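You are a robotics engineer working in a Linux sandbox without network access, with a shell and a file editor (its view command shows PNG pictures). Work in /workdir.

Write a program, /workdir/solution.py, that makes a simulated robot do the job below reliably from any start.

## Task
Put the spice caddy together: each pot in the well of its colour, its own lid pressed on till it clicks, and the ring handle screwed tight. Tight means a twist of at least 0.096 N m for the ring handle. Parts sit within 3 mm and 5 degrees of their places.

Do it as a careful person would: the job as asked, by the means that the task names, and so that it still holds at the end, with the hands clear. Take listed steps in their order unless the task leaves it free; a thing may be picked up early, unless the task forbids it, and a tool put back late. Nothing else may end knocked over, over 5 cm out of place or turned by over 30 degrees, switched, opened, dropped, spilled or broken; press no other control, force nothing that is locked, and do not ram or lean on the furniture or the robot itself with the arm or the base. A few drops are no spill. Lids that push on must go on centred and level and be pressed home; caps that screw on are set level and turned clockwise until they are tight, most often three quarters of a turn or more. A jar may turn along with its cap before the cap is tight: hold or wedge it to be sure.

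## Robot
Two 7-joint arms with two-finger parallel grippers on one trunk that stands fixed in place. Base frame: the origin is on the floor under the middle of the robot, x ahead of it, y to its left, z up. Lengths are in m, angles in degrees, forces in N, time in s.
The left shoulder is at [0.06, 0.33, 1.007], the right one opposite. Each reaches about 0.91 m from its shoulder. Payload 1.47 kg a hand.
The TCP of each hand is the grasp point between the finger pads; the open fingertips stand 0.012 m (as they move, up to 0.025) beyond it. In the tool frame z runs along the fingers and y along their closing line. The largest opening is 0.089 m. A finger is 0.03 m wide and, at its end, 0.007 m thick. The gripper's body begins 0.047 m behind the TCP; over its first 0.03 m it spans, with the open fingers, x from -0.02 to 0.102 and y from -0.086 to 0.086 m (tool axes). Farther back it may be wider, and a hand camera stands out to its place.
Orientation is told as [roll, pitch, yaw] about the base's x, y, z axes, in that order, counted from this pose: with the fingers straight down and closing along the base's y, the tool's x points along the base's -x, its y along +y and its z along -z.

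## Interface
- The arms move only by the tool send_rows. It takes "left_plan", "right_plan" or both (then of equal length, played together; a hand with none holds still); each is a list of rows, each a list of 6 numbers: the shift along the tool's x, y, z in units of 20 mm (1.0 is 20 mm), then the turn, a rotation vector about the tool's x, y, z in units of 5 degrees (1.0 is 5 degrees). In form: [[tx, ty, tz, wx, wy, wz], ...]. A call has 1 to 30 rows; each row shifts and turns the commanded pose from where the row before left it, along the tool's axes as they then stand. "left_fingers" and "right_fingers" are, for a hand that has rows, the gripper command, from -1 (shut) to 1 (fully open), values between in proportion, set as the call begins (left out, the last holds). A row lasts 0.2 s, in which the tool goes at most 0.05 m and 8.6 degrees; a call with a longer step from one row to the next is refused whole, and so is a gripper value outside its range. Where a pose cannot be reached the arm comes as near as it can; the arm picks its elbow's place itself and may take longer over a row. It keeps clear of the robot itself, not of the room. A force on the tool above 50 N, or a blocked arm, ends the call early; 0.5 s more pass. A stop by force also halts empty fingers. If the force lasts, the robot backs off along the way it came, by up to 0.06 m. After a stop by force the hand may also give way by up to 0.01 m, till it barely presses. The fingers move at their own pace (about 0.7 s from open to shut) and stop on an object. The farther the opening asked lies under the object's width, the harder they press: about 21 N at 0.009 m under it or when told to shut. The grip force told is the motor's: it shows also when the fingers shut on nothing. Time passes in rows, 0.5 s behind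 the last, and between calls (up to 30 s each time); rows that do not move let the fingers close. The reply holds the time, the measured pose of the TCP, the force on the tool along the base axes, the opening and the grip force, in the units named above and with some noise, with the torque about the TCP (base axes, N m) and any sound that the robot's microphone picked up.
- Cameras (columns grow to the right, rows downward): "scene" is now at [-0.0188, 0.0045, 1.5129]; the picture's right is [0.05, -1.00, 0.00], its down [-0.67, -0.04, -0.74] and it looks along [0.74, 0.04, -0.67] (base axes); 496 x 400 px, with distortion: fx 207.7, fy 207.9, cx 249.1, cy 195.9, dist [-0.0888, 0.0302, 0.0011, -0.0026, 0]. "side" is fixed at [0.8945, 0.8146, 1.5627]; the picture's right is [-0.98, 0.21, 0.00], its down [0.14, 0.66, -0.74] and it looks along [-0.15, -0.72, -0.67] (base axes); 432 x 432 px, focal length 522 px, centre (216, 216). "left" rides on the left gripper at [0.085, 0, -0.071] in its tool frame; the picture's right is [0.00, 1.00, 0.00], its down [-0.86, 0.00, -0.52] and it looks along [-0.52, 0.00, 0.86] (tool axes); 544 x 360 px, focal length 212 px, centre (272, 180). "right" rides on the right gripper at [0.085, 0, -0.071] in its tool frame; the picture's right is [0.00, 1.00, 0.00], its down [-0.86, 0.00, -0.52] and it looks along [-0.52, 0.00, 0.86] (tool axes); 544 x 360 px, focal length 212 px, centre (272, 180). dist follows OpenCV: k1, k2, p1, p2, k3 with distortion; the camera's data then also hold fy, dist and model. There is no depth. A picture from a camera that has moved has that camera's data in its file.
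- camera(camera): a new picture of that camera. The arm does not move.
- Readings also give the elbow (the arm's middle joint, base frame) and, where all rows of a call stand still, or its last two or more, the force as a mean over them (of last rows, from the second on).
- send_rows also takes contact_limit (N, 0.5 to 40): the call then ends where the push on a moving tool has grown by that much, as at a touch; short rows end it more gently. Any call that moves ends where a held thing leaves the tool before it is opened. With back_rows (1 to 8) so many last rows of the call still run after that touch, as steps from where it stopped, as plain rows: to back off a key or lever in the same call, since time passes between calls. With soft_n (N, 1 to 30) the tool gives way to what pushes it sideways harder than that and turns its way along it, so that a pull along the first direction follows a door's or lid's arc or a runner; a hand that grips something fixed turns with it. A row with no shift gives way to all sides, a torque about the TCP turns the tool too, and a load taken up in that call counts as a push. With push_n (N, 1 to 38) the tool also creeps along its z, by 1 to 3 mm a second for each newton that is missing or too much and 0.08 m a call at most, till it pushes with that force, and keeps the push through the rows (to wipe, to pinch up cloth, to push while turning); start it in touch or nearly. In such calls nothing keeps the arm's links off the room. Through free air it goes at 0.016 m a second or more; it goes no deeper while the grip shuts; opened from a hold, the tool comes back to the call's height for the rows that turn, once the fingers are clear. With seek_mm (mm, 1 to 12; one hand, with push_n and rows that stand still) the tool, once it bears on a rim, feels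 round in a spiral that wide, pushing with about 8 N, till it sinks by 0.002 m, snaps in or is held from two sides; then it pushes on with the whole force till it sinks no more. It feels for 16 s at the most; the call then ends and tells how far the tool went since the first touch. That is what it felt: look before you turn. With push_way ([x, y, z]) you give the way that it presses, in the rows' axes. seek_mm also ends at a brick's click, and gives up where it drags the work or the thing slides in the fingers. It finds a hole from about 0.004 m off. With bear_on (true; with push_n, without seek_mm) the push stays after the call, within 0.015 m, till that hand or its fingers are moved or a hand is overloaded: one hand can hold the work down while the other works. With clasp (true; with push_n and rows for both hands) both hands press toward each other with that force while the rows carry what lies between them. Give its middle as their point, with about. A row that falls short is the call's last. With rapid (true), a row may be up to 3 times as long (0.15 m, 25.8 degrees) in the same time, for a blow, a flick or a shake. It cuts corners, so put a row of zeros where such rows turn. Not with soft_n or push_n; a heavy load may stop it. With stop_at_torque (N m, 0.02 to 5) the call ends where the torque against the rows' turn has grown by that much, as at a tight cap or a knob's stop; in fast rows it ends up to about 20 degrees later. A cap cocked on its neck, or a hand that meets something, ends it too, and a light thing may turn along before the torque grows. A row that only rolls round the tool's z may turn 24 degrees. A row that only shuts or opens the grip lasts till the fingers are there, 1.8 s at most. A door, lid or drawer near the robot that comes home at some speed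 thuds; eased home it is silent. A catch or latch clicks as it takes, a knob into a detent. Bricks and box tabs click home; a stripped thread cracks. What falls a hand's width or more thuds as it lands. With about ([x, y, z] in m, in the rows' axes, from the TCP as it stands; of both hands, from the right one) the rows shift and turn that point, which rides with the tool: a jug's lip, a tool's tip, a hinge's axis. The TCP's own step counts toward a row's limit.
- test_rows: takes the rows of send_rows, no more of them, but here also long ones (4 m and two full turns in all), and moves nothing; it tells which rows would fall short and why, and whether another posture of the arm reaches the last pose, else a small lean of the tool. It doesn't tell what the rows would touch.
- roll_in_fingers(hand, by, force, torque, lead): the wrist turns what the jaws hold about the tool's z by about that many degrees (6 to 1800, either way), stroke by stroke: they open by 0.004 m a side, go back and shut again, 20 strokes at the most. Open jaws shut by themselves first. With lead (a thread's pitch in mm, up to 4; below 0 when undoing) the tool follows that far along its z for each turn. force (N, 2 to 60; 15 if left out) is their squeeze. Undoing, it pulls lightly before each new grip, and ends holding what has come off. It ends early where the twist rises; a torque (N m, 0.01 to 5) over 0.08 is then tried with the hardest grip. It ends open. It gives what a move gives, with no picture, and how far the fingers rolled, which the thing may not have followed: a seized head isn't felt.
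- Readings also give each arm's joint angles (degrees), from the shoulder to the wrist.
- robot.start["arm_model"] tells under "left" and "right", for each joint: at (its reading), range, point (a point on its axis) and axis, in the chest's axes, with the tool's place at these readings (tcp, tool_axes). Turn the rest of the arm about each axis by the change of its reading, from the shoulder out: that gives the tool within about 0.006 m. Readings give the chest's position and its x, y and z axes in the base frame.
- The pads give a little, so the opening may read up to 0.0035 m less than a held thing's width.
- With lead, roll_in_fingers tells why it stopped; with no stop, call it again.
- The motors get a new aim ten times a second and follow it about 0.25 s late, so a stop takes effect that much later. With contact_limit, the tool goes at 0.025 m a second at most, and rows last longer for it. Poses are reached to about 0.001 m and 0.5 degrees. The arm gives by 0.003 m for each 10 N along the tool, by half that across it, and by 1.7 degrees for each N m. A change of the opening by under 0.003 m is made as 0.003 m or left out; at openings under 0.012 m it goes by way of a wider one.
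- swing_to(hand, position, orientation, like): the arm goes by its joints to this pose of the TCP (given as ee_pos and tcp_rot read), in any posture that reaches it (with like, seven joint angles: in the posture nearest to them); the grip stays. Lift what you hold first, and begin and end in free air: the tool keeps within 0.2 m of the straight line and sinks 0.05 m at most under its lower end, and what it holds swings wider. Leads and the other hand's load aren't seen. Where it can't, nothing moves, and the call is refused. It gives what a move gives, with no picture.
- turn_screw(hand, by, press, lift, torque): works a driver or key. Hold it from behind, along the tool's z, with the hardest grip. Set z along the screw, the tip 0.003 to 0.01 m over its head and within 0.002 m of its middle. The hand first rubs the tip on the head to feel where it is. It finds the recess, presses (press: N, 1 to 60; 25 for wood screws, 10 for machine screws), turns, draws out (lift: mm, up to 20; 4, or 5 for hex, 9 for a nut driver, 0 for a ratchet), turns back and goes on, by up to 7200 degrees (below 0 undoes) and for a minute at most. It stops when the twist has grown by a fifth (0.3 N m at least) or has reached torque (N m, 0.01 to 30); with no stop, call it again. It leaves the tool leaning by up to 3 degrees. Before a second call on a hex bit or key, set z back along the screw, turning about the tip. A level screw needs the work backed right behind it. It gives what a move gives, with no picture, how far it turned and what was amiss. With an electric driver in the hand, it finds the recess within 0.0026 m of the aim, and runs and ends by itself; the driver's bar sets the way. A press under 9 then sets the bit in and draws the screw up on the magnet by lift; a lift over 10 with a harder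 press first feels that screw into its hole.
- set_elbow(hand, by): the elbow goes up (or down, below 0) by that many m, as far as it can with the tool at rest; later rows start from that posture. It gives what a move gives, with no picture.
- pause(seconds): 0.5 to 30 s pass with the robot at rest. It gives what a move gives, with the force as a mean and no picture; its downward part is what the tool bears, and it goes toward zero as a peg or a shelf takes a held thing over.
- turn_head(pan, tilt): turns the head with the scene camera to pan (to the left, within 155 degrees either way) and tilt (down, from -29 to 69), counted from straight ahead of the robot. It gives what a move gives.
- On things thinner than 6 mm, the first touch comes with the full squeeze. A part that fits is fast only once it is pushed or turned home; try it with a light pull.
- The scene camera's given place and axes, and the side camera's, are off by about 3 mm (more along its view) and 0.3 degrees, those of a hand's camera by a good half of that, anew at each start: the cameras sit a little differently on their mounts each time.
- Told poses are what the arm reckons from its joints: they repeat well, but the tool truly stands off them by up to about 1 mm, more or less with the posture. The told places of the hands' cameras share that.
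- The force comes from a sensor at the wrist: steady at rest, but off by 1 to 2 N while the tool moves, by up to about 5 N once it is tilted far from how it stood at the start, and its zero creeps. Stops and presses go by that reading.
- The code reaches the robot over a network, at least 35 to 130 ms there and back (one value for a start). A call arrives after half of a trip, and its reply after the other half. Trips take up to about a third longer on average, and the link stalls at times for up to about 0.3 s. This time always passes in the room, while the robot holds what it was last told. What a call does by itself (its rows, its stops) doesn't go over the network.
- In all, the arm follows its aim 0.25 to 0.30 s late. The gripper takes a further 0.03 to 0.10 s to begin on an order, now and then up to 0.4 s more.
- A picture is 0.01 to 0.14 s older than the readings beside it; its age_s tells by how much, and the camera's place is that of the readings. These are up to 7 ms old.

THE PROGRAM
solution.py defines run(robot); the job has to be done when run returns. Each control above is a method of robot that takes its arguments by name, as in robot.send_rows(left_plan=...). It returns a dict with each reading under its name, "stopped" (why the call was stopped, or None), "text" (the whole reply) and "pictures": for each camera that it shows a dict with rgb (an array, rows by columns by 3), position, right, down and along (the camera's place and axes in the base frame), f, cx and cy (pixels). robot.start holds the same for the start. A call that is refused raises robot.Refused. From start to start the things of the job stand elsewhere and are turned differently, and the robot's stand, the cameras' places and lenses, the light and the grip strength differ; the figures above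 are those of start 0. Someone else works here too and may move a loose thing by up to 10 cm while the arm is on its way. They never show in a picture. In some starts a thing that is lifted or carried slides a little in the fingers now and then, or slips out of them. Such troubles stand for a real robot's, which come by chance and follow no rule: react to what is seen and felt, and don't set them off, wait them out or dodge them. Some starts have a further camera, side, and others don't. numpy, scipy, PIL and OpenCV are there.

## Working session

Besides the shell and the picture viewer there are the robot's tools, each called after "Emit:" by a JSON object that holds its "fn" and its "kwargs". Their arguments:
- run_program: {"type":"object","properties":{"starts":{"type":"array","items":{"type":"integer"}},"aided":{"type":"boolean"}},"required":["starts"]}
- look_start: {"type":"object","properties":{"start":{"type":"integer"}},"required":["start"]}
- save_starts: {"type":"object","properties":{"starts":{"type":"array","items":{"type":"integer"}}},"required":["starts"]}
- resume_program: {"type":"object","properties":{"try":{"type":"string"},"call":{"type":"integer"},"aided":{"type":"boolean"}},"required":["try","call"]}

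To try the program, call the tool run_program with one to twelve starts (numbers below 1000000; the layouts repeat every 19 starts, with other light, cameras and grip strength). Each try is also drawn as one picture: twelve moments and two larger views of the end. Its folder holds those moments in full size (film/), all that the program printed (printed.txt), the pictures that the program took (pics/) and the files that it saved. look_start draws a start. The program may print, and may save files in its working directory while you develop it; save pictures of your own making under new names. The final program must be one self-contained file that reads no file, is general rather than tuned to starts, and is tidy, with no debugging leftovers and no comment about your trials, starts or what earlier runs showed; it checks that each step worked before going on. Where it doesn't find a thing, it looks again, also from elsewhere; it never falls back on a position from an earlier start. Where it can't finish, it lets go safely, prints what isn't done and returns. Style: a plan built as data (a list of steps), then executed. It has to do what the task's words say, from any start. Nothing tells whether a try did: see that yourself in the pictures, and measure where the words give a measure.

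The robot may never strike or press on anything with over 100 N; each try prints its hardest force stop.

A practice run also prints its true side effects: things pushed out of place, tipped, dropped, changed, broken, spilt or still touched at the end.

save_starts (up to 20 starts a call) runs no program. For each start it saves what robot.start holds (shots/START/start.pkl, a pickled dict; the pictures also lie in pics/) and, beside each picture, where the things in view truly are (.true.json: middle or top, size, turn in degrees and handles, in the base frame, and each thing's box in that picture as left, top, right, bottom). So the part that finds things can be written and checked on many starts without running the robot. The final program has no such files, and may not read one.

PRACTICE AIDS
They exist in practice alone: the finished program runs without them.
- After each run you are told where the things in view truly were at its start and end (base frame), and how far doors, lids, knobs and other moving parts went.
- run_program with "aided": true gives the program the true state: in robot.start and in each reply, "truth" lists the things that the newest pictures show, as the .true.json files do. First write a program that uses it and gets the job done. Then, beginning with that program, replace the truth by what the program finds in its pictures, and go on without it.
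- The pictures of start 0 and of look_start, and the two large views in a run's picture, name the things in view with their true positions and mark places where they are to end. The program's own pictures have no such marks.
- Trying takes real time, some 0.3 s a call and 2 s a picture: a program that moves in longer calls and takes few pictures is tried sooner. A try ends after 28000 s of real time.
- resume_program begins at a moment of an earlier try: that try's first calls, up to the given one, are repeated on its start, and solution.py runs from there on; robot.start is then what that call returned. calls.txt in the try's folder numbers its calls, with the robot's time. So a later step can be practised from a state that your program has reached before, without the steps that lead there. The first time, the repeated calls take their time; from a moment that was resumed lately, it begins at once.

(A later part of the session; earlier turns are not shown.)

View /workdir/dev/m.png

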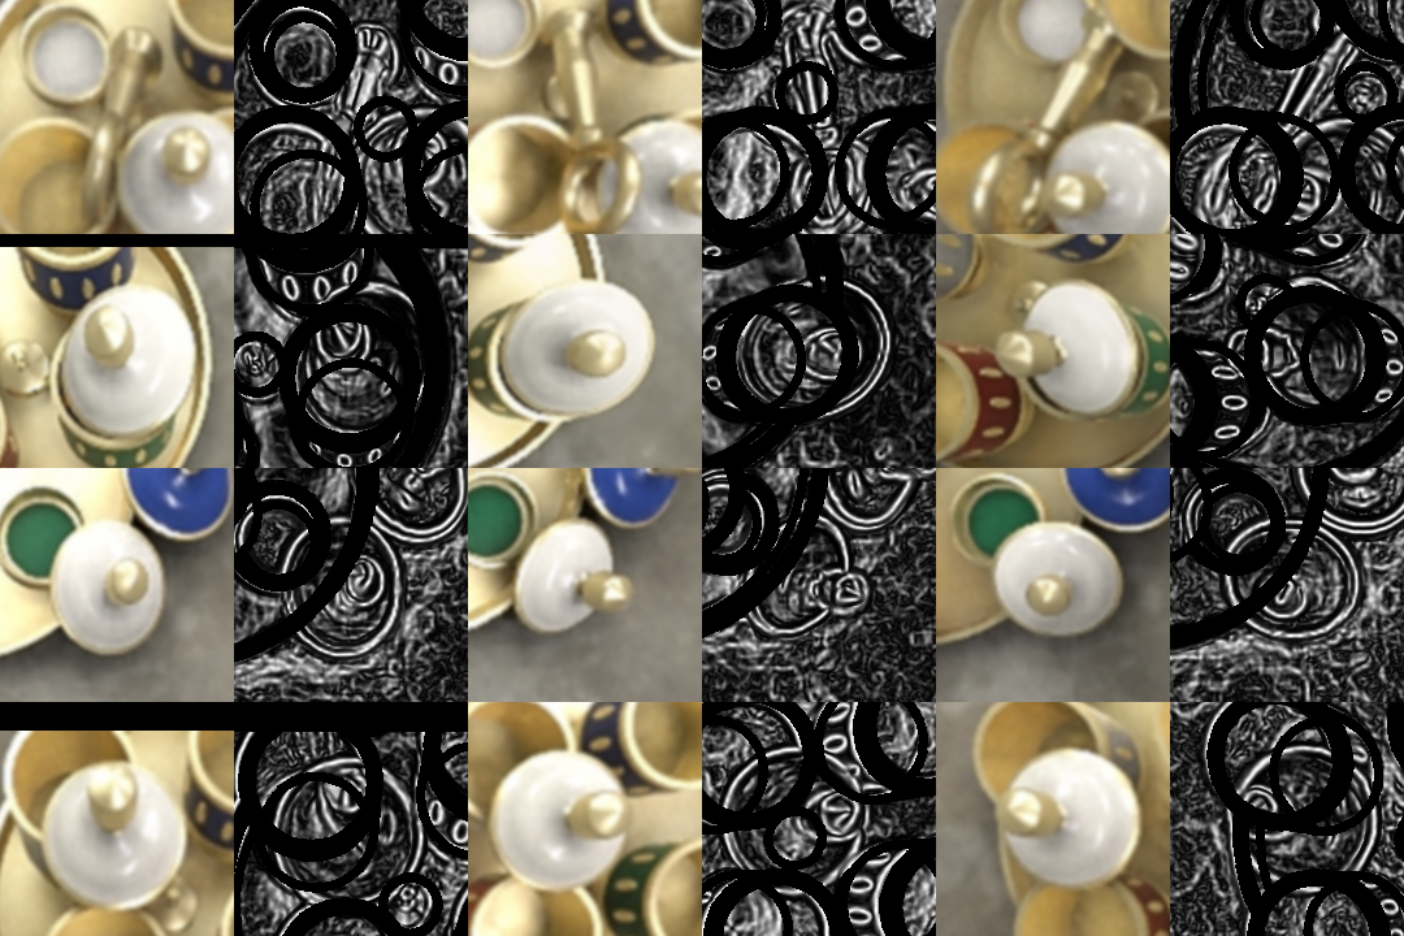

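```bash
cd /workdir && ls && ls src dev runs && wc -l src/*.py && cat dev/mk && cat src/a_base.py
```

```text
__pycache__
dev
log.txt
pics
runs
shots
solution.py
src
start0
dev:
dropper.py
ds.py
e1.py
e10.py
e2.py
e3.py
e4.py
e5.py
e6.py
e7.py
e8.py
e9.py
errs.py
ev.py
evf.py
evs.py
fcal.py
lg
lib0.py
lib1.py
logwrap.py
m.png
m0.png
m1.png
m2.png
mk
mk_aided
mont.py
mont2.py
o0
o1
plt.py
s00.png
s01.png
s02.png
s03.png
s04.png
s05.png
s06.png
s07.png
s08.png
s09.png
s10.png
s11.png
s12.png
s13.png
s14.png
s15.png
s16.png
s17.png
s18.png
s19.png
s20.png
s21.png
s22.png
s23.png
s24.png
s25.png
s26.png
s27.png
s28.png
s29.png
s30.png
s31.png
scan.py
show.py
side0.png
slides.py
slips.py
src_aided
study.py
summ.py
t.py
truthvision.py
vt.py
vw.py

runs:
002_start0
004_start0
004_start10
004_start17
004_start3
005_start3
006_start3
007_start3
008_start3
009_start3
010_start3
011_start3
012_start3
013_start3
014_start0
014_start17
015_start0
015_start1
015_start2
015_start3
016_start4
016_start5
017_start10
017_start12
017_start6
017_start7
017_start8
017_start9
018_start11
018_start13
018_start14
018_start15
019_start11
019_start13
019_start14
019_start15
019_start16
019_start18

src:
a_base.py
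b_vision.py
b_xsearch.py
c_arm.py
d_job.py
  161 src/a_base.py
  414 src/b_vision.py
   76 src/b_xsearch.py
  184 src/c_arm.py
  515 src/d_job.py
 1350 total
cd /workdir; cat src/a_base.py src/b_vision.py src/c_arm.py src/d_job.py dev/logwrap.py > solution.py; python3 -m py_compile solution.py
"""Puts the spice caddy together: pots into their wells, lids pressed on, ring handle screwed tight.

Lengths are in metres, angles in degrees, forces in newtons. Everything is found with the hand cameras.
"""
from itertools import product
from typing import NamedTuple

import cv2
import numpy as np
from scipy.spatial.transform import Rotation

UP = np.array([0.0, 0.0, 1.0])
TABLE = 0.75
COLOURS = ("blue", "white", "red", "green")     # anticlockwise round the plate, the first on its x axis
WELL_CIRCLE = 0.05                              # from the plate's middle to a well's
WELL_FLOOR = 0.004                              # over the table
LID_SEAT = 0.0345                               # a closed lid's underside over its pot's
THREAD_START = 0.013                            # the flange over the table where the thread takes
PITCH = 0.001
RING_MIDDLE = 0.085                             # over the flange
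ON_ITS_SIDE = {"pot": (0.0253, 0.0), "lid": (0.025, 35.0), "handle": (0.0115, 4.6)}    # height of the origin, slope

# Outlines as (radius, height) from the underside up. The handle's ring is not part of its outline.
OUTLINE = {kind: np.array(points) / 1000 for kind, points in {
    "plate": [(84, 0), (84, 10)],
    "pot": [(18, 0), (18, 6), (25, 9.5), (25, 37), (25.5, 37), (25.5, 40)],
    "lid": [(22, 0), (22, 5.5), (26, 5.5), (26, 7.5), (23.7, 7.5), (20, 13), (15, 16.3), (4.5, 18.5),
            (4.5, 24), (8, 25), (8, 33), (0, 38)],
    "handle": [(11.5, 0), (11.5, 3.5), (7.3, 10), (6.7, 21), (8, 30), (4.7, 60), (6.5, 64.5), (4, 68)],
}.items()}
RING_RADIUS, RING_TUBE = 0.01575, 0.0036


class Setback(Exception):
    """A step went wrong in a way that another attempt may put right."""


# ---------------------------------------------------------------- geometry

def way(angle):
    return np.array([np.cos(np.radians(angle)), np.sin(np.radians(angle)), 0.0])


def bearing(vector):
    return float(np.degrees(np.arctan2(vector[1], vector[0])))


def wrap(angle):
    return (angle + 180) % 360 - 180


def turn(axis, angle):
    return Rotation.from_rotvec(np.asarray(axis, float) * angle, degrees=True).as_matrix()


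def at_height(point, z):
    return np.array([point[0], point[1], z])


def apart(a, b):
    """Level distance."""
    return np.linalg.norm((np.asarray(a) - b)[..., :2], axis=-1)


class Pose(NamedTuple):
    p: np.ndarray
    R: np.ndarray

    def __matmul__(self, other):
        return Pose(self.place(other.p), self.R @ other.R)

    def inverse(self):
        return Pose(-self.p @ self.R, self.R.T)

    def place(self, points):
        return self.p + np.asarray(points) @ self.R.T

    def shifted(self, by):
        return Pose(self.p + by, self.R)

    def raised(self, by):
        return self.shifted(UP * by)

    def turned(self, R, about):
        return Pose(about + R @ (self.p - about), R @ self.R)


def upright(base, yaw=0.0):
    return Pose(np.asarray(base, float), turn(UP, yaw))


def lying(base, direction, slope):
    """A thing's z axis points toward `direction` and dips by `slope`; its x axis is level."""
    return Pose(np.asarray(base, float), turn(UP, direction + 90) @ turn([1, 0, 0], 90 + slope))


def tool_axes(heading, tilt):
    """Fingers down and leaning by `tilt` toward `heading`, which is also the camera's side."""
    return turn(UP, heading) @ turn([0, -1, 0], tilt) @ np.diag([1.0, -1.0, -1.0])


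class Thing(NamedTuple):
    """A part. Its pose has the origin in the middle of its underside and z along its axis."""
    kind: str
    colour: str
    pose: Pose

    @property
    def name(self):
        return f"{self.colour} {self.kind}".strip()

    @property
    def stands(self):
        return self.pose.R[2, 2] > 0.7

    @property
    def middle(self):
        return self.pose.place(UP * (0.052 if self.kind == "handle" else OUTLINE[self.kind][-1, 1] / 2))

    def at(self, pose):
        return self._replace(pose=pose)

    def around(self, middle, R):
        """The thing with its middle at this place and its axes as given."""
        return self.at(Pose(middle - R @ self.pose.inverse().place(self.middle), R))

    def settled(self):
        """The thing at rest on the bare table, below where it is."""
        if self.stands:
            return self.at(upright(at_height(self.pose.p, TABLE), bearing(self.pose.R[:, 0])))
        height, slope = ON_ITS_SIDE[self.kind]
        return self.at(lying(at_height(self.pose.p, TABLE + height), bearing(self.pose.R[:, 2]), slope))

    def surface(self, inset=0.0):
        """Points all over the thing, or so far under its skin."""
        radii, heights = OUTLINE[self.kind].T
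        z = np.linspace(inset, heights[-1] - inset, 12)
        points = [(r - inset) * way(a) + UP * h for r, h in zip(np.interp(z, heights, radii), z) for a in range(0, 360, 30)]
        if self.kind == "handle":
            points += [UP * RING_MIDDLE + (RING_RADIUS + RING_TUBE - inset) * way(a)[[0, 2, 1]] for a in range(0, 360, 30)]
        return self.pose.place(points)

    def bulk(self):
        """Upright cylinders (x, y, radius, top) that together hold the thing."""
        discs = {"plate": [(0.084, 0.010), (0.012, 0.017)], "pot": [(0.0255, 0.005), (0.0255, 0.040)],
                 "lid": [(0.026, 0.013), (0.008, 0.038)],
                 "handle": [(0.0115, 0.005), (0.01, 0.03), (0.01, 0.055), (0.02, 0.085), (0.012, 0.104)]}
        radii, heights = np.array(discs[self.kind]).T
        centres = self.pose.place(np.outer(heights, UP))
        return np.c_[centres[:, :2], radii, centres[:, 2] + radii * np.hypot(*self.pose.R[:2, 2])]


def well_of(plate, colour):
    return plate.pose.place(WELL_CIRCLE * way(90 * COLOURS.index(colour)) + UP * WELL_FLOOR)


def fingertip(opening):
    """How far the fingertips stand beyond the TCP."""
    return np.sqrt(0.055 ** 2 - (opening / 2 - 0.008) ** 2) - 0.0297
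```

```bash
cd /workdir && cat src/b_vision.py
```

```text
# ---------------------------------------------------------------- pictures

ZOOM = 2                                        # pictures are enlarged by this before edges are taken
PAINTS = {"red": (1.0, -1.0, 0.0), "green": (-1.0, 1.15, -0.15), "blue": (-0.3, -0.65, 0.95)}     # weights of log RGB

# The circles (radius, height) along which each kind of thing shows an edge.
CIRCLES = {kind: np.array(circles) / 1000 for kind, circles in {
    "plate": [(84, 10), (80.4, 10), (78, 4), (12, 8)],
    "well": [(16, 4), (19.2, 9), (21.7, 9)],
    "pot": [(25.5, 40), (22.5, 40), (22.9, 9.5), (25, 36), (25, 13), (18, 0)],
    "lid": [(26.2, 7), (23.5, 8), (8, 33), (22, 0), (19.5, 0)],
    "handle": [(11.5, 3.5)],
}.items()}


def lattice(*spans):
    """All combinations of the values from -reach to reach, given (reach, step) for each coordinate."""
    values = [np.arange(-round(reach / step), round(reach / step) + 1) * step for reach, step in spans]
    return np.stack(np.meshgrid(*values, indexing="ij"), axis=-1).reshape(-1, len(spans))


WORK_AREA = [0.7, 0.0, TABLE] + lattice((0.2, 0.01), (0.55, 0.01), (0, 1))


def circle(radius, height, count):
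    """Points of a level circle and its directions there."""
    angles = np.linspace(0, 2 * np.pi, count, endpoint=False)
    x, y = np.cos(angles), np.sin(angles)
    return np.c_[radius * x, radius * y, np.full(count, height)], np.c_[-y, x, 0 * x]


def contour(r, z, dr, dz, eye):
    """Where a surface of revolution turns away from the eye, given points of its outline and their directions."""
    cosine = (r * dz + dr * (eye[2] - z)) / (dz * np.hypot(*eye[:2]) + 1e-9)
    r, z, dr, dz, cosine = (np.tile(values[abs(cosine) < 0.9], 2) for values in (r, z, dr, dz, cosine))
    angles = np.arctan2(eye[1], eye[0]) + np.arccos(cosine) * np.repeat([-1, 1], len(r) // 2)
    x, y = np.cos(angles), np.sin(angles)
    return np.c_[r * x, r * y, z], np.c_[dr * x, dr * y, dz]


def ring_contour(eye):
    """The contour of the handle's ring: along the tube, and round it where it is seen end on."""
    eye = (eye - UP * RING_MIDDLE)[[0, 2, 1]]
    core, along = circle(RING_RADIUS, 0, 36)
    out = np.cross(along, eye - core)
    sideways = np.linalg.norm(out, axis=1) > 0.4 * np.linalg.norm(eye)
    out *= RING_TUBE / np.linalg.norm(out, axis=1, keepdims=True)
    lines = [((core + side * out)[sideways], along[sideways]) for side in (-1, 1)]
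    if abs(eye[2]) < 0.3 * np.linalg.norm(eye):
        tube, round_tube = (values[:, :2].T for values in circle(RING_TUBE, 0, 48))
        outer = tube[0] > RING_TUBE / 2
        lines.append(contour(RING_RADIUS + tube[0, outer], tube[1, outer], *round_tube[:, outer], eye))
    return [(points[:, [0, 2, 1]] + UP * RING_MIDDLE, along[:, [0, 2, 1]]) for points, along in lines]


def edges_of(thing, eye):
    """Points and directions of a thing's edges, in the base frame."""
    lines = [circle(r, z, 24 + int(r * 900)) for r, z in CIRCLES[thing.kind]]
    if thing.kind == "plate":
        rings = [circle(r, z, 30) for r, z in CIRCLES["well"]]
        lines += [(points + WELL_CIRCLE * way(90 * k), along) for k in range(4) for points, along in rings]
    else:
        eye = thing.pose.inverse().place(eye)
        radii, heights = OUTLINE[thing.kind].T
        z = np.arange(0.001, heights[-1], 0.002)
        r = np.interp(z, heights, radii)
        lines.append(contour(r, z, np.interp(z + 2e-4, heights, radii) - r, np.full(len(z), 2e-4), eye))
        lines += ring_contour(eye) if thing.kind == "handle" else []
    points, along = map(np.vstack, zip(*lines))
    return thing.pose.place(points), along @ thing.pose.R.T


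def patches_of(thing):
    """Points on a thing's painted surfaces, by colour."""
    if thing.kind == "plate":
        disc = np.vstack([circle(r, 0, 12)[0] for r in (0.005, 0.011)])
        return {colour: well_of(thing, colour) + disc for colour in COLOURS}
    rings = {"pot": [(0.025, 0.016), (0.025, 0.022), (0.025, 0.028)], "lid": [(0.020, 0.013), (0.015, 0.0163)]}
    return {thing.colour: thing.pose.place(np.vstack([circle(r, z, 36)[0] for r, z in rings[thing.kind]]))}


def within(points, kind, margin):
    """Which points, given in its own frame, lie in a thing that is grown by the margin."""
    outline = np.array([(0.084, 0), (0.084, 0.0035)]) if kind == "plate" else OUTLINE[kind]
    x, y, z = np.moveaxis(points, -1, 0)
    aside = np.hypot(x, y)
    inside = aside < np.interp(z, outline[:, 1], outline[:, 0], left=-1, right=-1) + margin
    if kind == "pot" and margin < 0:
        inside &= (aside > 0.023) | (z < 0.009)
    if kind == "handle":
        inside |= np.hypot(np.hypot(x, z - RING_MIDDLE) - RING_RADIUS, y) < RING_TUBE + margin
    return inside


def behind(points, eye, thing, margin):
    """Which points a thing, grown by the margin, hides from the eye."""
    local = thing.pose.inverse()
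    points, eye = local.place(points), local.place(eye)
    rays = (eye - points) / np.linalg.norm(eye - points, axis=1, keepdims=True)
    samples = points[:, None] + rays[:, None] * np.arange(0.002, 0.11, 0.003)[:, None]
    return within(samples, thing.kind, margin).any(axis=1)


class View:
    """A hand camera's picture, prepared for matching edges and reading colours."""

    def __init__(self, picture, tool, opening, shift):
        self.tool = tool
        self.eye = np.array(picture["position"]) + tool.R @ shift
        self.axes = np.array([picture["right"], picture["down"], picture["along"]])
        self.focal, self.centre = ZOOM * picture["f"], ZOOM * np.array([picture["cx"], picture["cy"]])
        self.rgb = cv2.resize(np.float32(picture["rgb"]), None, fx=ZOOM, fy=ZOOM, interpolation=cv2.INTER_CUBIC)
        self.rgb = cv2.GaussianBlur(self.rgb.clip(0, 255), (0, 0), 0.7 * ZOOM)
        self.free = self.past_hand(opening)

        # An edge is a complex number: its strength among its neighbours, at twice the angle of its normal.
        levels = np.log(self.rgb + 25)
        levels = 3 * levels - 2 * levels.mean(axis=2, keepdims=True)
        slope = (cv2.Sobel(levels, -1, 1, 0) + 1j * cv2.Sobel(levels, -1, 0, 1)) * (ZOOM / 8)
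        self.contrast = np.mean(abs(slope) ** 2, axis=2, dtype=np.float32)
        strongest = cv2.dilate(self.contrast, cv2.getStructuringElement(cv2.MORPH_ELLIPSE, (3 * ZOOM + 1,) * 2))
        self.all_edges = np.complex64(np.mean(slope ** 2, axis=2) / (strongest + 0.025 ** 2))
        self.edges = self.all_edges * self.free

        table = WORK_AREA[self.read(self.free, WORK_AREA)]
        self.table_colour = np.median(self.read(self.rgb, table), axis=0) if len(table) else np.full(3, 128.0)

    def past_hand(self, opening):
        """The part of the picture that the hand itself leaves free."""
        free = np.ones(self.rgb.shape[:2], np.uint8)
        half, tip = opening / 2, fingertip(opening)
        pad = [(half - 0.0005, tip + 0.001), (half + 0.009, tip + 0.001), (half + 0.014, tip - 0.03), (half - 0.0005, tip - 0.03)]
        link = [(half + 0.003, tip - 0.025), (half + 0.02, tip - 0.025), (0.07, -0.04), (0.012, -0.04)]
        for side, part in product((-1, 1), (pad, link)):
            corners = self.project(self.tool.place([(x, side * y, z) for x in (-0.0155, 0.013) for y, z in part]))
            cv2.fillConvexPoly(free, cv2.convexHull(np.int32(corners)), 0)
        free[int(self.project(self.tool.place([0.026, 0, -0.047]))[1]):] = 0
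        free[[0, -1]] = free[:, [0, -1]] = 0
        return free.astype(bool)

    def project(self, points):
        local = (points - self.eye) @ self.axes.T
        return self.focal * local[..., :2] / np.maximum(local[..., 2:], 1e-3) + self.centre

    def read(self, image, points):
        pixels = self.project(points).astype(int)
        return image[pixels[..., 1].clip(0, image.shape[0] - 1), pixels[..., 0].clip(0, image.shape[1] - 1)]

    def shows(self, points, thing, others):
        """Which points of a thing are in sight."""
        seen = self.read(self.free, points) & ~behind(points, self.eye, thing, -0.0005)
        for other in others:
            if other.name != thing.name:
                seen &= ~behind(points, self.eye, other, 0.001)
        return seen

    def tint(self, points):
        """The colour of the darker half of the points, as log RGB against the table's."""
        colours = self.read(self.rgb, points)
        darker = colours[np.argsort(colours.sum(axis=1))[:len(colours) // 2 + 1]]
        return np.log((darker.mean(axis=0) + 1) / self.table_colour)

    def bare(self, points):
        """Which points look like bare table."""
        tints = np.log((self.read(self.rgb, points) + 1) / self.table_colour)
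        return (np.ptp(tints, axis=1) < 0.22) & (self.read(self.contrast, points) < 0.05 ** 2)

    def normals(self, points, along):
        """What an edge through these points reads, at full strength, conjugated."""
        tangent = (self.project(points + 1e-4 * along) - self.project(points)) @ [1, -1j]
        return np.complex64(-tangent ** 2 / (abs(tangent) ** 2 + 1e-12))

    def match(self, points, along, shifts, edges=None):
        """How well the picture bears out these edges, at each of the shifts: about 0 to 1."""
        found = self.read(self.edges if edges is None else edges, np.float32(points + shifts[:, None]))
        return (found @ self.normals(points, along)).real / max(len(points), 1)

    def sweep(self, points, along, middle, middles, edges):
        """A quick match for many places near one another, which takes the edges to look alike at all of them."""
        points, along, stride = points[::2], along[::2], [1, edges.shape[1]]
        pattern = np.int32((self.project(points) - self.project(middle)).round() @ stride)
        found = edges.take(np.int32(self.project(middles).round() @ stride)[:, None] + pattern, mode="clip")
        return (found @ self.normals(points, along)).real / (len(points) + 10)


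def fit(view, things, others=(), reach=0.008, rise=0.0, spin=0.0):
    """Shifts things together, and turns them about the upright, to where their edges match the picture best.

    Returns the first of them and the match.
    """
    pixel = np.linalg.norm(things[0].middle - view.eye) * ZOOM / view.focal
    step, angle = pixel, np.degrees(pixel / 0.05)
    for _ in range(3):
        lines = []
        for thing in things:
            points, along = edges_of(thing, view.eye)
            seen = view.shows(points, thing, [*things, *others])
            lines.append((points[seen], along[seen]))
        points, along = map(np.vstack, zip(*lines))
        if len(points) < 25:
            return things[0], 0.0
        shifts, middle = lattice((reach, step), (reach, step), (rise, 2 * step)), things[0].middle
        turns = [turn(UP, yaw) for yaw in lattice((spin, angle))[:, 0]]
        scores = np.array([view.match(middle + (points - middle) @ R.T, along @ R.T, shifts) for R in turns])
        best = np.unravel_index(scores.argmax(), scores.shape)
        things = [thing.at(thing.pose.turned(turns[best[0]], middle).shifted(shifts[best[1]])) for thing in things]
        reach, rise, spin = step, min(rise, 2 * step), min(spin, angle)
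        step, angle = step / 3, angle / 3
    return things[0], scores.max()


def finger_edges(opening):
    """Points and directions of the wide open fingers' edges, in the tool frame."""
    y, z = opening / 2, 0.01058
    segments = np.array([
        [(-0.012, y, z), (0.011, y, z)], [(-0.01453, y, z - 0.028), (-0.01453, y, z - 0.004)],
        [(0.01134, y + 0.003, z + 0.00383), (0.01134, y + 0.006, z + 0.00383)],
        [(0.01134, y + 0.00999, z - 0.002), (0.01134, y + 0.00999, z - 0.012)],
        [(0.01134, y + 0.01099, z - 0.017), (0.01134, y + 0.01099, z - 0.027)]])
    segments = np.vstack([segments, segments * [1, -1, 1]])
    along = np.repeat(segments[:, 1] - segments[:, 0], 12, axis=0)
    return np.linspace(segments[:, 0], segments[:, 1], 12, axis=1).reshape(-1, 3), along


def camera_error(view, opening):
    """How far the camera sits from where it is taken to be, in the tool frame, going by the fingers."""
    points, along = finger_edges(opening)
    points, along, shift = view.tool.place(points), along @ view.tool.R.T, np.zeros(3)
    for reach, step in ((0.005, 0.0005), (0.0006, 0.0001)):
        shifts = shift + lattice(*[(reach, step)] * 3)
        shift = shifts[view.match(points, along, shifts, view.all_edges).argmax()]
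    return -shift @ view.tool.R


# ---------------------------------------------------------------- finding things in pictures

LEAST_MATCH = 0.32


def seat_of(plate, kind, colour):
    """Where the underside of a part belongs."""
    if kind == "handle":
        return plate.pose.place(UP * THREAD_START)
    return well_of(plate, colour) + UP * (LID_SEAT if kind == "lid" else 0.0)


def assembly(plate, mounted):
    """The plate and what is mounted on it, given by name."""
    parts = [Thing(kind, colour, None) for kind, colour in product(("pot", "lid"), COLOURS)]
    return [plate] + [part.at(upright(seat_of(plate, part.kind, part.colour))) for part in parts if part.name in mounted]


def paint_in_sight(view, thing, others):
    """The tints of a thing's painted surfaces, by colour, as far as the picture shows them well."""
    tints = {}
    for colour, points in patches_of(thing).items():
        if thing.kind == "pot":
            local, sight = thing.pose.inverse().place(points), (view.eye - points) @ thing.pose.R
            facing = np.sum(local[:, :2] * sight[:, :2], axis=1) / 0.025 / np.linalg.norm(sight, axis=1)
            points = points[facing > 0.38]
        points = points[view.shows(points, thing, others)]
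        if len(points) >= 12:
            tints[colour] = view.tint(points)
    return tints


def colour_of(view, thing, others):
    """The colour of a pot or lid, or nothing where the picture leaves it open."""
    tint = paint_in_sight(view, thing, others).get(thing.colour)
    if tint is None:
        return ""
    colour = max(PAINTS, key=lambda paint: tint @ PAINTS[paint])
    if tint @ PAINTS[colour] > 0.2:
        return colour
    return "white" if np.ptp(tint) < 0.2 and tint.mean() > (-0.4 if thing.kind == "pot" else 0.05) else ""


def paint_borne_out(view, things, others=()):
    """How strongly the picture shows the things' colours where they should be."""
    return sum(tint @ PAINTS[colour] for thing in things
               for colour, tint in paint_in_sight(view, thing, [*things, *others]).items() if colour in PAINTS)


def round_places(view, circles, count):
    """The places on the table where level circles (radius, height) match best."""
    foot = at_height(view.eye, TABLE)
    points, along = map(np.vstack, zip(*[circle(r, z, 32) for r, z in circles]))
    shifts = lattice((0.3, 0.002), (0.5, 0.002), (0, 1))
    busy = cv2.dilate(view.contrast * view.free, np.ones((9, 9))) > 0.04 ** 2
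    shifts = shifts[sum(view.read(busy, foot + shifts + point).astype(int) for point in points[:32:4]) >= 4]
    scores, places = view.match(foot + points, along, shifts), []
    while len(places) < count and len(scores) and scores.max() > 0.15:
        places.append(foot + shifts[scores.argmax()])
        scores[apart(foot + shifts, places[-1]) < 0.55 * circles[0][0]] = 0
    return places


def turned_by_colour(view, plate, mounted, others=()):
    """The plate, turned by as many quarter turns as its colours ask for, and how clearly they do."""
    plates = [plate.at(plate.pose.turned(turn(UP, yaw), plate.pose.p)) for yaw in (0, 90, 180, 270)]
    paint = [paint_borne_out(view, assembly(plate, mounted), others) for plate in plates]
    return plates[np.argmax(paint)], np.diff(np.sort(paint))[-1]


def refit_plate(view, plate, mounted, others=()):
    """Finds the plate again near where it was."""
    plate, match = fit(view, assembly(plate, mounted), others, reach=0.01, spin=6)
    turned, clearly = turned_by_colour(view, plate, mounted, others)
    return plate if match > LEAST_MATCH and (clearly < 0.3 or np.allclose(turned.pose.R, plate.pose.R)) else None


def find_plate(view, mounted):
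    """Finds the plate by its rim, and the way it is turned by its wells and their colours."""
    for place in round_places(view, CIRCLES["plate"][:2], 8):
        fits = [fit(view, assembly(Thing("plate", "", upright(place, yaw)), mounted), reach=0.004, spin=45)
                for yaw in (0, 90, 180, 270)]
        plate, match = max(fits, key=lambda pair: pair[1])
        plate, clearly = turned_by_colour(view, plate, mounted)
        if match > LEAST_MATCH and clearly > 0.3:
            return refit_plate(view, plate, mounted)
    return None


def lying_handle(view, ring):
    """The handle that lies with its ring at this place: its shaft is brighter and yellower than the table."""
    def brassy(handle):
        tint = view.tint(handle.pose.place(np.outer(np.linspace(0.004, 0.06, 15), UP)))
        return tint[0] + tint[1] - 1.5 * tint[2]

    return max((Thing("handle", "", lying(ring - way(yaw) * RING_MIDDLE, yaw, 0)).settled() for yaw in range(0, 360, 3)),
               key=brassy)


def stands_out(view, thing, others):
    """Whether a thing is in full view with bare table round it, unlike a pattern on something else."""
    discs = thing.bulk()
    around = np.vstack([circle(r + 0.012, TABLE, 24)[0] + [x, y, 0] for x, y, r, _ in discs])
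    around = around[np.min(apart(around[:, None, :2], discs[:, :2]) - discs[:, 2], axis=1) > 0.011]
    around = around[view.shows(around, thing, others)]
    in_view = view.read(view.free, edges_of(thing, view.eye)[0]).mean()
    return in_view > 0.8 and len(around) > 5 and view.bare(around).mean() > 0.4


def find_things(view, known, mounted):
    """The plate and the loose parts that rest on the table in their usual way."""
    plate = "plate" in known and refit_plate(view, known["plate"], mounted) or find_plate(view, mounted)
    fixed, found, loose = assembly(plate, mounted) if plate else [], [], []
    for kind in ("pot", "lid"):
        if not all(f"{colour} {kind}" in mounted for colour in COLOURS):
            found += [fit(view, [Thing(kind, "", upright(place))], fixed, reach=0.004)
                      for place in round_places(view, CIRCLES[kind][:2], 16)]
    if "handle" not in mounted:
        rims = [(RING_RADIUS + side * RING_TUBE, RING_TUBE) for side in (1, -1)]
        found += [fit(view, [lying_handle(view, place)], fixed, reach=0.003, spin=3)
                  for place in round_places(view, rims, 8)]
    for thing, match in sorted(found, key=lambda pair: -pair[1]):
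        if (match > LEAST_MATCH and not any(overlap(thing, other) for other in fixed + loose)
                and stands_out(view, thing, fixed + loose)):
            loose.append(thing)
    things = {"plate": plate} if plate else {}
    for index, thing in enumerate(loose):
        if thing.kind != "handle":
            before = [old.colour for old in known.values() if old.kind == thing.kind and apart(old.middle, thing.middle) < 0.01]
            thing = thing._replace(colour=colour_of(view, thing._replace(colour="?"), fixed + loose[:index] + loose[index + 1:]) or "".join(before[:1]))
        if thing.name not in (*mounted, "pot", "lid"):
            things.setdefault(thing.name, thing)
    return things


def overlap(a, b, by=0.005):
    """Whether two things would reach so far into one another."""
    return any(within(one.pose.inverse().place(other.surface(by)), one.kind, 0.0).any() for one, other in ((a, b), (b, a)))


def refine(view, thing, others, reach=0.01):
    """Finds a thing again near where it was."""
    thing, match = fit(view, [thing], others, reach=reach, spin=9 if thing.kind == "handle" else 0)
    return thing if match > LEAST_MATCH * (0.75 if thing.kind == "handle" else 1) else None


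def in_hand(view, load):
    """The held thing as the picture shows it, with its pose in the tool frame.

    Of a handle that hangs by its ring only the flange shows, which tells its place but not its height.
    """
    seen, match = fit(view, [load.at(view.tool @ load.pose)], reach=0.003, rise=0.0 if load.kind == "handle" else 0.008)
    return seen.at(view.tool.inverse() @ seen.pose) if match > 0.25 else load


class Room:
    """What is known of the table: where parts have stood, and where something else is."""

    def __init__(self):
        self.cluttered = np.ones(len(WORK_AREA), bool)
        self.places = []

    def note(self, view, things):
        self.places += [thing.middle[:2] for thing in things]
        seen = view.read(view.free, WORK_AREA)
        self.cluttered[seen] = ~view.bare(WORK_AREA[seen])
        for thing in things:
            self.cluttered[behind(WORK_AREA + UP * 0.001, view.eye, thing, 0.012)] = False

    def spots(self, bulks, near):
        """Bare places to put a thing down, among those where parts have stood, each with a cost."""
        hull, spots = cv2.convexHull(np.float32(self.places)), []
        for spot in [0.7, 0.0, TABLE] + lattice((0.2, 0.025), (0.55, 0.025), (0, 1)):
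            inside = cv2.pointPolygonTest(hull, tuple(spot[:2]), True)
            clear, clutter = clearance(spot[None], bulks), apart(WORK_AREA[self.cluttered], spot)
            if inside > 0 and clear > 0.04 and np.sum(clutter < 0.04) < 4:
                cramped = max(0.0, 0.03 - inside) + max(0.0, 0.07 - clear)
                spots.append((spot, apart(spot, near) / 0.2 + np.sum(clutter < 0.11) / 40 + cramped / 0.02))
        return sorted(spots, key=lambda spot: spot[1])[:30]
```

```bash
cd /workdir && cat src/b_xsearch.py src/c_arm.py
```

```text
# ---------------------------------------------------------------- searching for a part that has fallen

def attitudes(kind):
    """The ways in which a part may lie or lean, close enough to home in from."""
    if kind == "handle":
        leaning = product(range(0, 360, 10), (-50, -35, -20, -7, 5, 20), (0, 60, 120))
        return ([lying(UP, yaw, slope).R @ turn(UP, roll) for yaw, slope, roll in leaning]
                + [turn(UP, yaw) for yaw in range(0, 180, 20)])
    return [lying(UP, yaw, tilt - 90).R for tilt in range(0, 141, 14)
            for yaw in np.linspace(0, 360, 1 + int(25 * np.sin(np.radians(tilt))), endpoint=False)]


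def visible_edges(view, thing, others):
    points, along = edges_of(thing, view.eye)
    seen = view.shows(points, thing, others)
    return points[seen], along[seen]


def strange_edges(view, known):
    """The edges in a picture that the known things do not account for."""
    strange = np.ones(view.free.shape, np.uint8)
    for thing in known:
        points, along = visible_edges(view, thing, known)
        along = along * 0.0035 / np.linalg.norm(along, axis=1, keepdims=True)
        cv2.polylines(strange, np.int32(view.project(np.stack([points - along, points + along], axis=1))), False, 0, 2 * ZOOM + 1)
    return view.edges * strange


def softened(edges, pixels):
    return cv2.GaussianBlur(edges.view(np.float32).reshape(*edges.shape, 2), (0, 0), pixels * ZOOM).view(np.complex64)[..., 0]


def likely_places(views, edges, known, near):
    """Where the middle of a part might be: clear of known things, with strange edges round it in all pictures."""
    places = at_height(near, TABLE + 0.04) + lattice((0.2, 0.004), (0.2, 0.004), (0.032, 0.004))
    for view, strange in zip(views, edges):
        busy = cv2.GaussianBlur(abs(strange), (0, 0), 10 * ZOOM) > 0.05
        places = places[view.read(busy | ~view.free, places) & ~view.bare(places)]
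    for thing in known:
        places = places[~within(thing.pose.inverse().place(places), thing.kind, 0.003)]
    return places


def home_in(views, edges, thing, known, steps):
    """Shifts and turns a thing freely to where the pictures bear it out best. Returns it and the match."""
    for step in steps:
        angle = np.degrees(step / 0.025)
        shifts, middle = lattice(*[(2 * step, step)] * 3), thing.middle
        spin = 2 * angle if thing.kind == "handle" else 0
        turns = [thing.pose.R @ turn(by, 1) @ thing.pose.R.T for by in lattice((angle, angle), (angle, angle), (spin, 2 * angle))]
        lines = [visible_edges(view, thing, known) for view in views]
        scores = sum(np.array([view.match(middle + (points - middle) @ R.T, along @ R.T, shifts, image) for R in turns])
                     * len(points) for view, image, (points, along) in zip(views, edges, lines))
        scores /= sum(len(points) for points, _ in lines) + 40
        best = np.unravel_index(scores.argmax(), scores.shape)
        thing = thing.around(middle + shifts[best[1]], turns[best[0]] @ thing.pose.R)
    return thing, scores.max()


def search(views, thing, known, near):
    """Finds a part in whatever attitude, in pictures from several sides."""
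    edges = [strange_edges(view, known) for view in views]
    rough, soft = ([softened(image, pixels) for image in edges] for pixels in (2.0, 1.0))
    places, guesses = likely_places(views, edges, known, near), []
    cells = np.unique((places - near) // 0.07, axis=0, return_inverse=True)[1]
    for cell, R in product(np.unique(cells), attitudes(thing.kind)):
        middles = places[cells == cell]
        probe = thing.around(middles.mean(axis=0), R)
        scores = sum(view.sweep(*visible_edges(view, probe, []), probe.middle, middles, image) for view, image in zip(views, rough))
        guesses.append((scores.max(), thing.around(middles[scores.argmax()], R)))
    guesses.sort(key=lambda guess: -guess[0])
    global DBG; DBG = guesses, len(places), len(np.unique(cells))
    fits = [home_in(views, soft, guess, known, (0.002, 0.002)) for _, guess in guesses[:30]]
    fits = [home_in(views, edges, fit, known, (0.001, 0.001, 0.0005)) for fit, _ in sorted(fits, key=lambda fit: -fit[1])[:8]]
    return sorted(fits, key=lambda fit: -fit[1])

# ---------------------------------------------------------------- the arms

WIDE = 0.089
CAMERA = np.array([0.085, 0.0, -0.0706])        # in the tool frame
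WRIST_BACK, WRIST_ASIDE, ARM_LENGTH = 0.2468, 0.0757, 0.649
TOLD_AXES = np.diag([-1.0, 1.0, -1.0])
STILL = [0.0] * 6
STIFFNESS = 1600                                # N/m, of the arm at the tool


def hand_points(opening):
    """Outer points of the fingers, the gripper's body and the wrist, in the tool frame."""
    half, tip = opening / 2, fingertip(opening)
    fingers = [(x, side * (half + out), tip - back) for x, side in product((-0.015, 0, 0.015), (-1, 1))
               for out, back in ((0, 0), (0.008, 0), (0.012, 0.015), (0.017, 0.03), (0.026, 0.045))]
    body = product((-0.02, 0.02, 0.06, 0.102), np.linspace(-0.086, 0.086, 7), (-0.047, -0.077))
    wrist = product((-0.05, 0.05), (-0.05, 0, 0.05), (-0.11, -0.15, -0.19))
    elbowward = product((-0.13, 0.05), (-0.06, 0, 0.06), (-0.22, -0.27))
    return np.array([*fingers, *body, *wrist, *elbowward])


def clearance(points, bulks):
    """The least distance of points from a set of upright cylinders."""
    if not len(bulks):
        return np.inf
    aside = apart(points[:, None, :2], bulks[:, :2]) - bulks[:, 2]
    return np.maximum(aside, points[:, 2:] - bulks[:, 3]).min()


class Arm:
    """One arm. `aim` follows the commanded pose that the rows act on; `pose` is the measured one."""

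    def __init__(self, robot, side, readings):
        self.robot, self.side, self.readings = robot, side, readings
        self.sign = 1 if side == "left" else -1
        self.shoulder = np.array([0.06, 0.33 * self.sign, 1.007])
        self.parking = Pose(np.array([0.47, 0.44 * self.sign, 1.07]), tool_axes(0, 31))
        self.aim = self.pose
        self.load = None                        # the thing held, with its pose in the tool frame
        self.load_width = None
        self.taken_from = None                  # the load as it stood before
        self.sounds = ""
        self.camera_shifts = []                 # how far the camera sits off its told place, by each of some pictures

    def reading(self, name):
        return np.array(self.readings[f"{self.side}_{name}"], float)

    @property
    def pose(self):
        rotation = Rotation.from_euler("xyz", self.reading("tcp_rot"), degrees=True)
        return Pose(self.reading("ee_pos"), rotation.as_matrix() @ TOLD_AXES)

    @property
    def opening(self):
        return float(self.reading("opening"))

    @property
    def push(self):
        """The force with which the tool bears down."""
        return self.reading("wrist_force")[2]

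    @property
    def camera_shift(self):
        return np.median(self.camera_shifts or [np.zeros(3)], axis=0)

    @property
    def holds(self):
        return bool(self.load) and abs(self.opening - self.load_width) < 0.004

    @property
    def held(self):
        """The load, with its pose in the base frame."""
        return self.load.at(self.pose @ self.load.pose)

    def radial(self, point):
        return bearing(point - self.shoulder)

    def slack(self, pose):
        """How much farther the arm could stretch at this pose."""
        wrist = pose.place([0, 0, -WRIST_BACK]) - self.shoulder
        along = wrist @ pose.R[:, 2]
        return ARM_LENGTH - np.hypot(along, np.sqrt(wrist @ wrist - along ** 2) - WRIST_ASIDE)

    def lean_and_heading(self, pose):
        """The tool's lean as a level rotation vector, and its heading within half a turn of radial."""
        axis = np.cross(pose.R[:, 2], UP)
        sine = np.linalg.norm(axis)
        lean = axis / max(sine, 1e-9) * np.degrees(np.arctan2(sine, -pose.R[2, 2]))
        radial = self.radial(pose.p)
        return np.r_[lean[:2], radial + wrap(bearing(turn(lean, -1) @ pose.R[:, 0]) - radial)]

    def between(self, start, end, step=0.045, angle=8.0):
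        """Evenly spaced poses after `start`, up to `end`."""
        a, b = self.lean_and_heading(start), self.lean_and_heading(end)
        count = int(np.ceil(max(np.linalg.norm(end.p - start.p) / step, np.linalg.norm(b - a) / angle, 1e-3)))
        poses = []
        for share in np.arange(1, count + 1) / count:
            x, y, heading = a + (b - a) * share
            poses.append(Pose(start.p + (end.p - start.p) * share, turn([x, y, 0], 1) @ tool_axes(heading, 0)))
        return poses

    def call(self, control, **arguments):
        reply = getattr(self.robot, control)(**arguments)
        self.readings.update(reply)
        self.sounds += " ".join(line for line in reply["text"].splitlines() if line.startswith("heard"))
        return reply

    def send(self, rows, opening=None, **options):
        if opening is not None:
            options[f"{self.side}_fingers"] = float(np.clip(2 * opening / WIDE - 1, -1, 1))
        return self.call("send_rows", **{f"{self.side}_plan": rows}, **options)

    def move(self, stops, step=0.045, still=0, **options):
        """Goes through the stops. Returns False where a limit given in the options ended the move."""
        poses = [self.aim]
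        for stop in stops:
            poses += self.between(poses[-1], stop, step)
        steps = [a.inverse() @ b for a, b in zip(poses, poses[1:])]
        rows = [np.r_[s.p / 0.02, Rotation.from_matrix(s.R).as_rotvec(degrees=True) / 5].tolist() for s in steps]
        rows += [STILL] * still
        for first in range(0, len(rows), 30):
            reply = self.send(rows[first:first + 30], **options)
            if reply["stopped"] or "out of reach" in reply["text"]:
                self.aim = self.pose
                why = reply["stopped"] or "out of reach"
                if "as much as was asked" in why or "the amount asked" in why:
                    return False
                raise Setback(f"the {self.side} arm stopped: {why}")
        self.aim = poses[-1]
        return True

    def glide(self, stops, **options):
        """A move that ends in free air, where the measured pose tells what the commanded one is."""
        for _ in range(2):
            self.move(stops, still=1, **options)
            error = self.aim.inverse() @ self.pose
            angles = Rotation.from_matrix(error.R).as_rotvec(degrees=True)
            if np.linalg.norm(error.p) < 0.0016 and np.linalg.norm(angles) < 0.9:
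                self.aim = self.aim @ Pose(error.p * 0.4, turn(angles, 0.3))
                return
            self.aim, stops = self.pose, stops[-1:]

    def lower(self, pose, limit, step=0.005, **options):
        """Goes straight down to the pose. Returns False where it met more than `limit` on the way."""
        if self.move([pose], step, contact_limit=limit, **options):
            return True
        self.aim = Pose(at_height(pose.p, self.pose.p[2]), pose.R)
        return False

    def fingers(self, opening):
        self.send([STILL], opening)

    def rest(self):
        self.send([STILL] * 3)

    def bear(self, push):
        """Edges the tool down or up till it bears down with about this force. Returns whether it came to that."""
        for _ in range(7):
            if abs(push - self.push) < 1:
                self.aim = Pose(at_height(self.aim.p, self.pose.p[2]), self.aim.R)
                return True
            self.move([self.aim.raised(np.clip((self.push - push) / STIFFNESS, -0.002, 0.003))], still=3)
        return False

    def twist(self, axis):
        """The torque on the tool about an upright axis, counted against a clockwise turn."""
        return self.reading("moment")[2] + np.cross(self.pose.p - axis, self.reading("wrist_force"))[2]

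    def unfold(self):
        """Takes the posture that leaves the last joint most play either way."""
        self.glide([self.aim.raised(max(0.0, 1.08 - self.aim.p[2]))], opening=WIDE)
        angles = Rotation.from_matrix(self.parking.R @ TOLD_AXES).as_euler("xyz", degrees=True)
        self.call("swing_to", hand=self.side, position=self.parking.p.tolist(), orientation=angles.tolist(),
                  like=[-10.0, -25.0, 0.0, 135.0, 0.0, 40.0, 0.0])
        self.aim = self.parking

    def look(self):
        picture = self.robot.camera(camera=self.side)["pictures"][self.side]
        if self.opening > 0.087 and len(self.camera_shifts) < 7:
            view = View(picture, self.pose, self.opening, self.camera_shift)
            self.camera_shifts.append(self.camera_shift + camera_error(view, self.opening))
        return View(picture, self.pose, self.opening, self.camera_shift)
```

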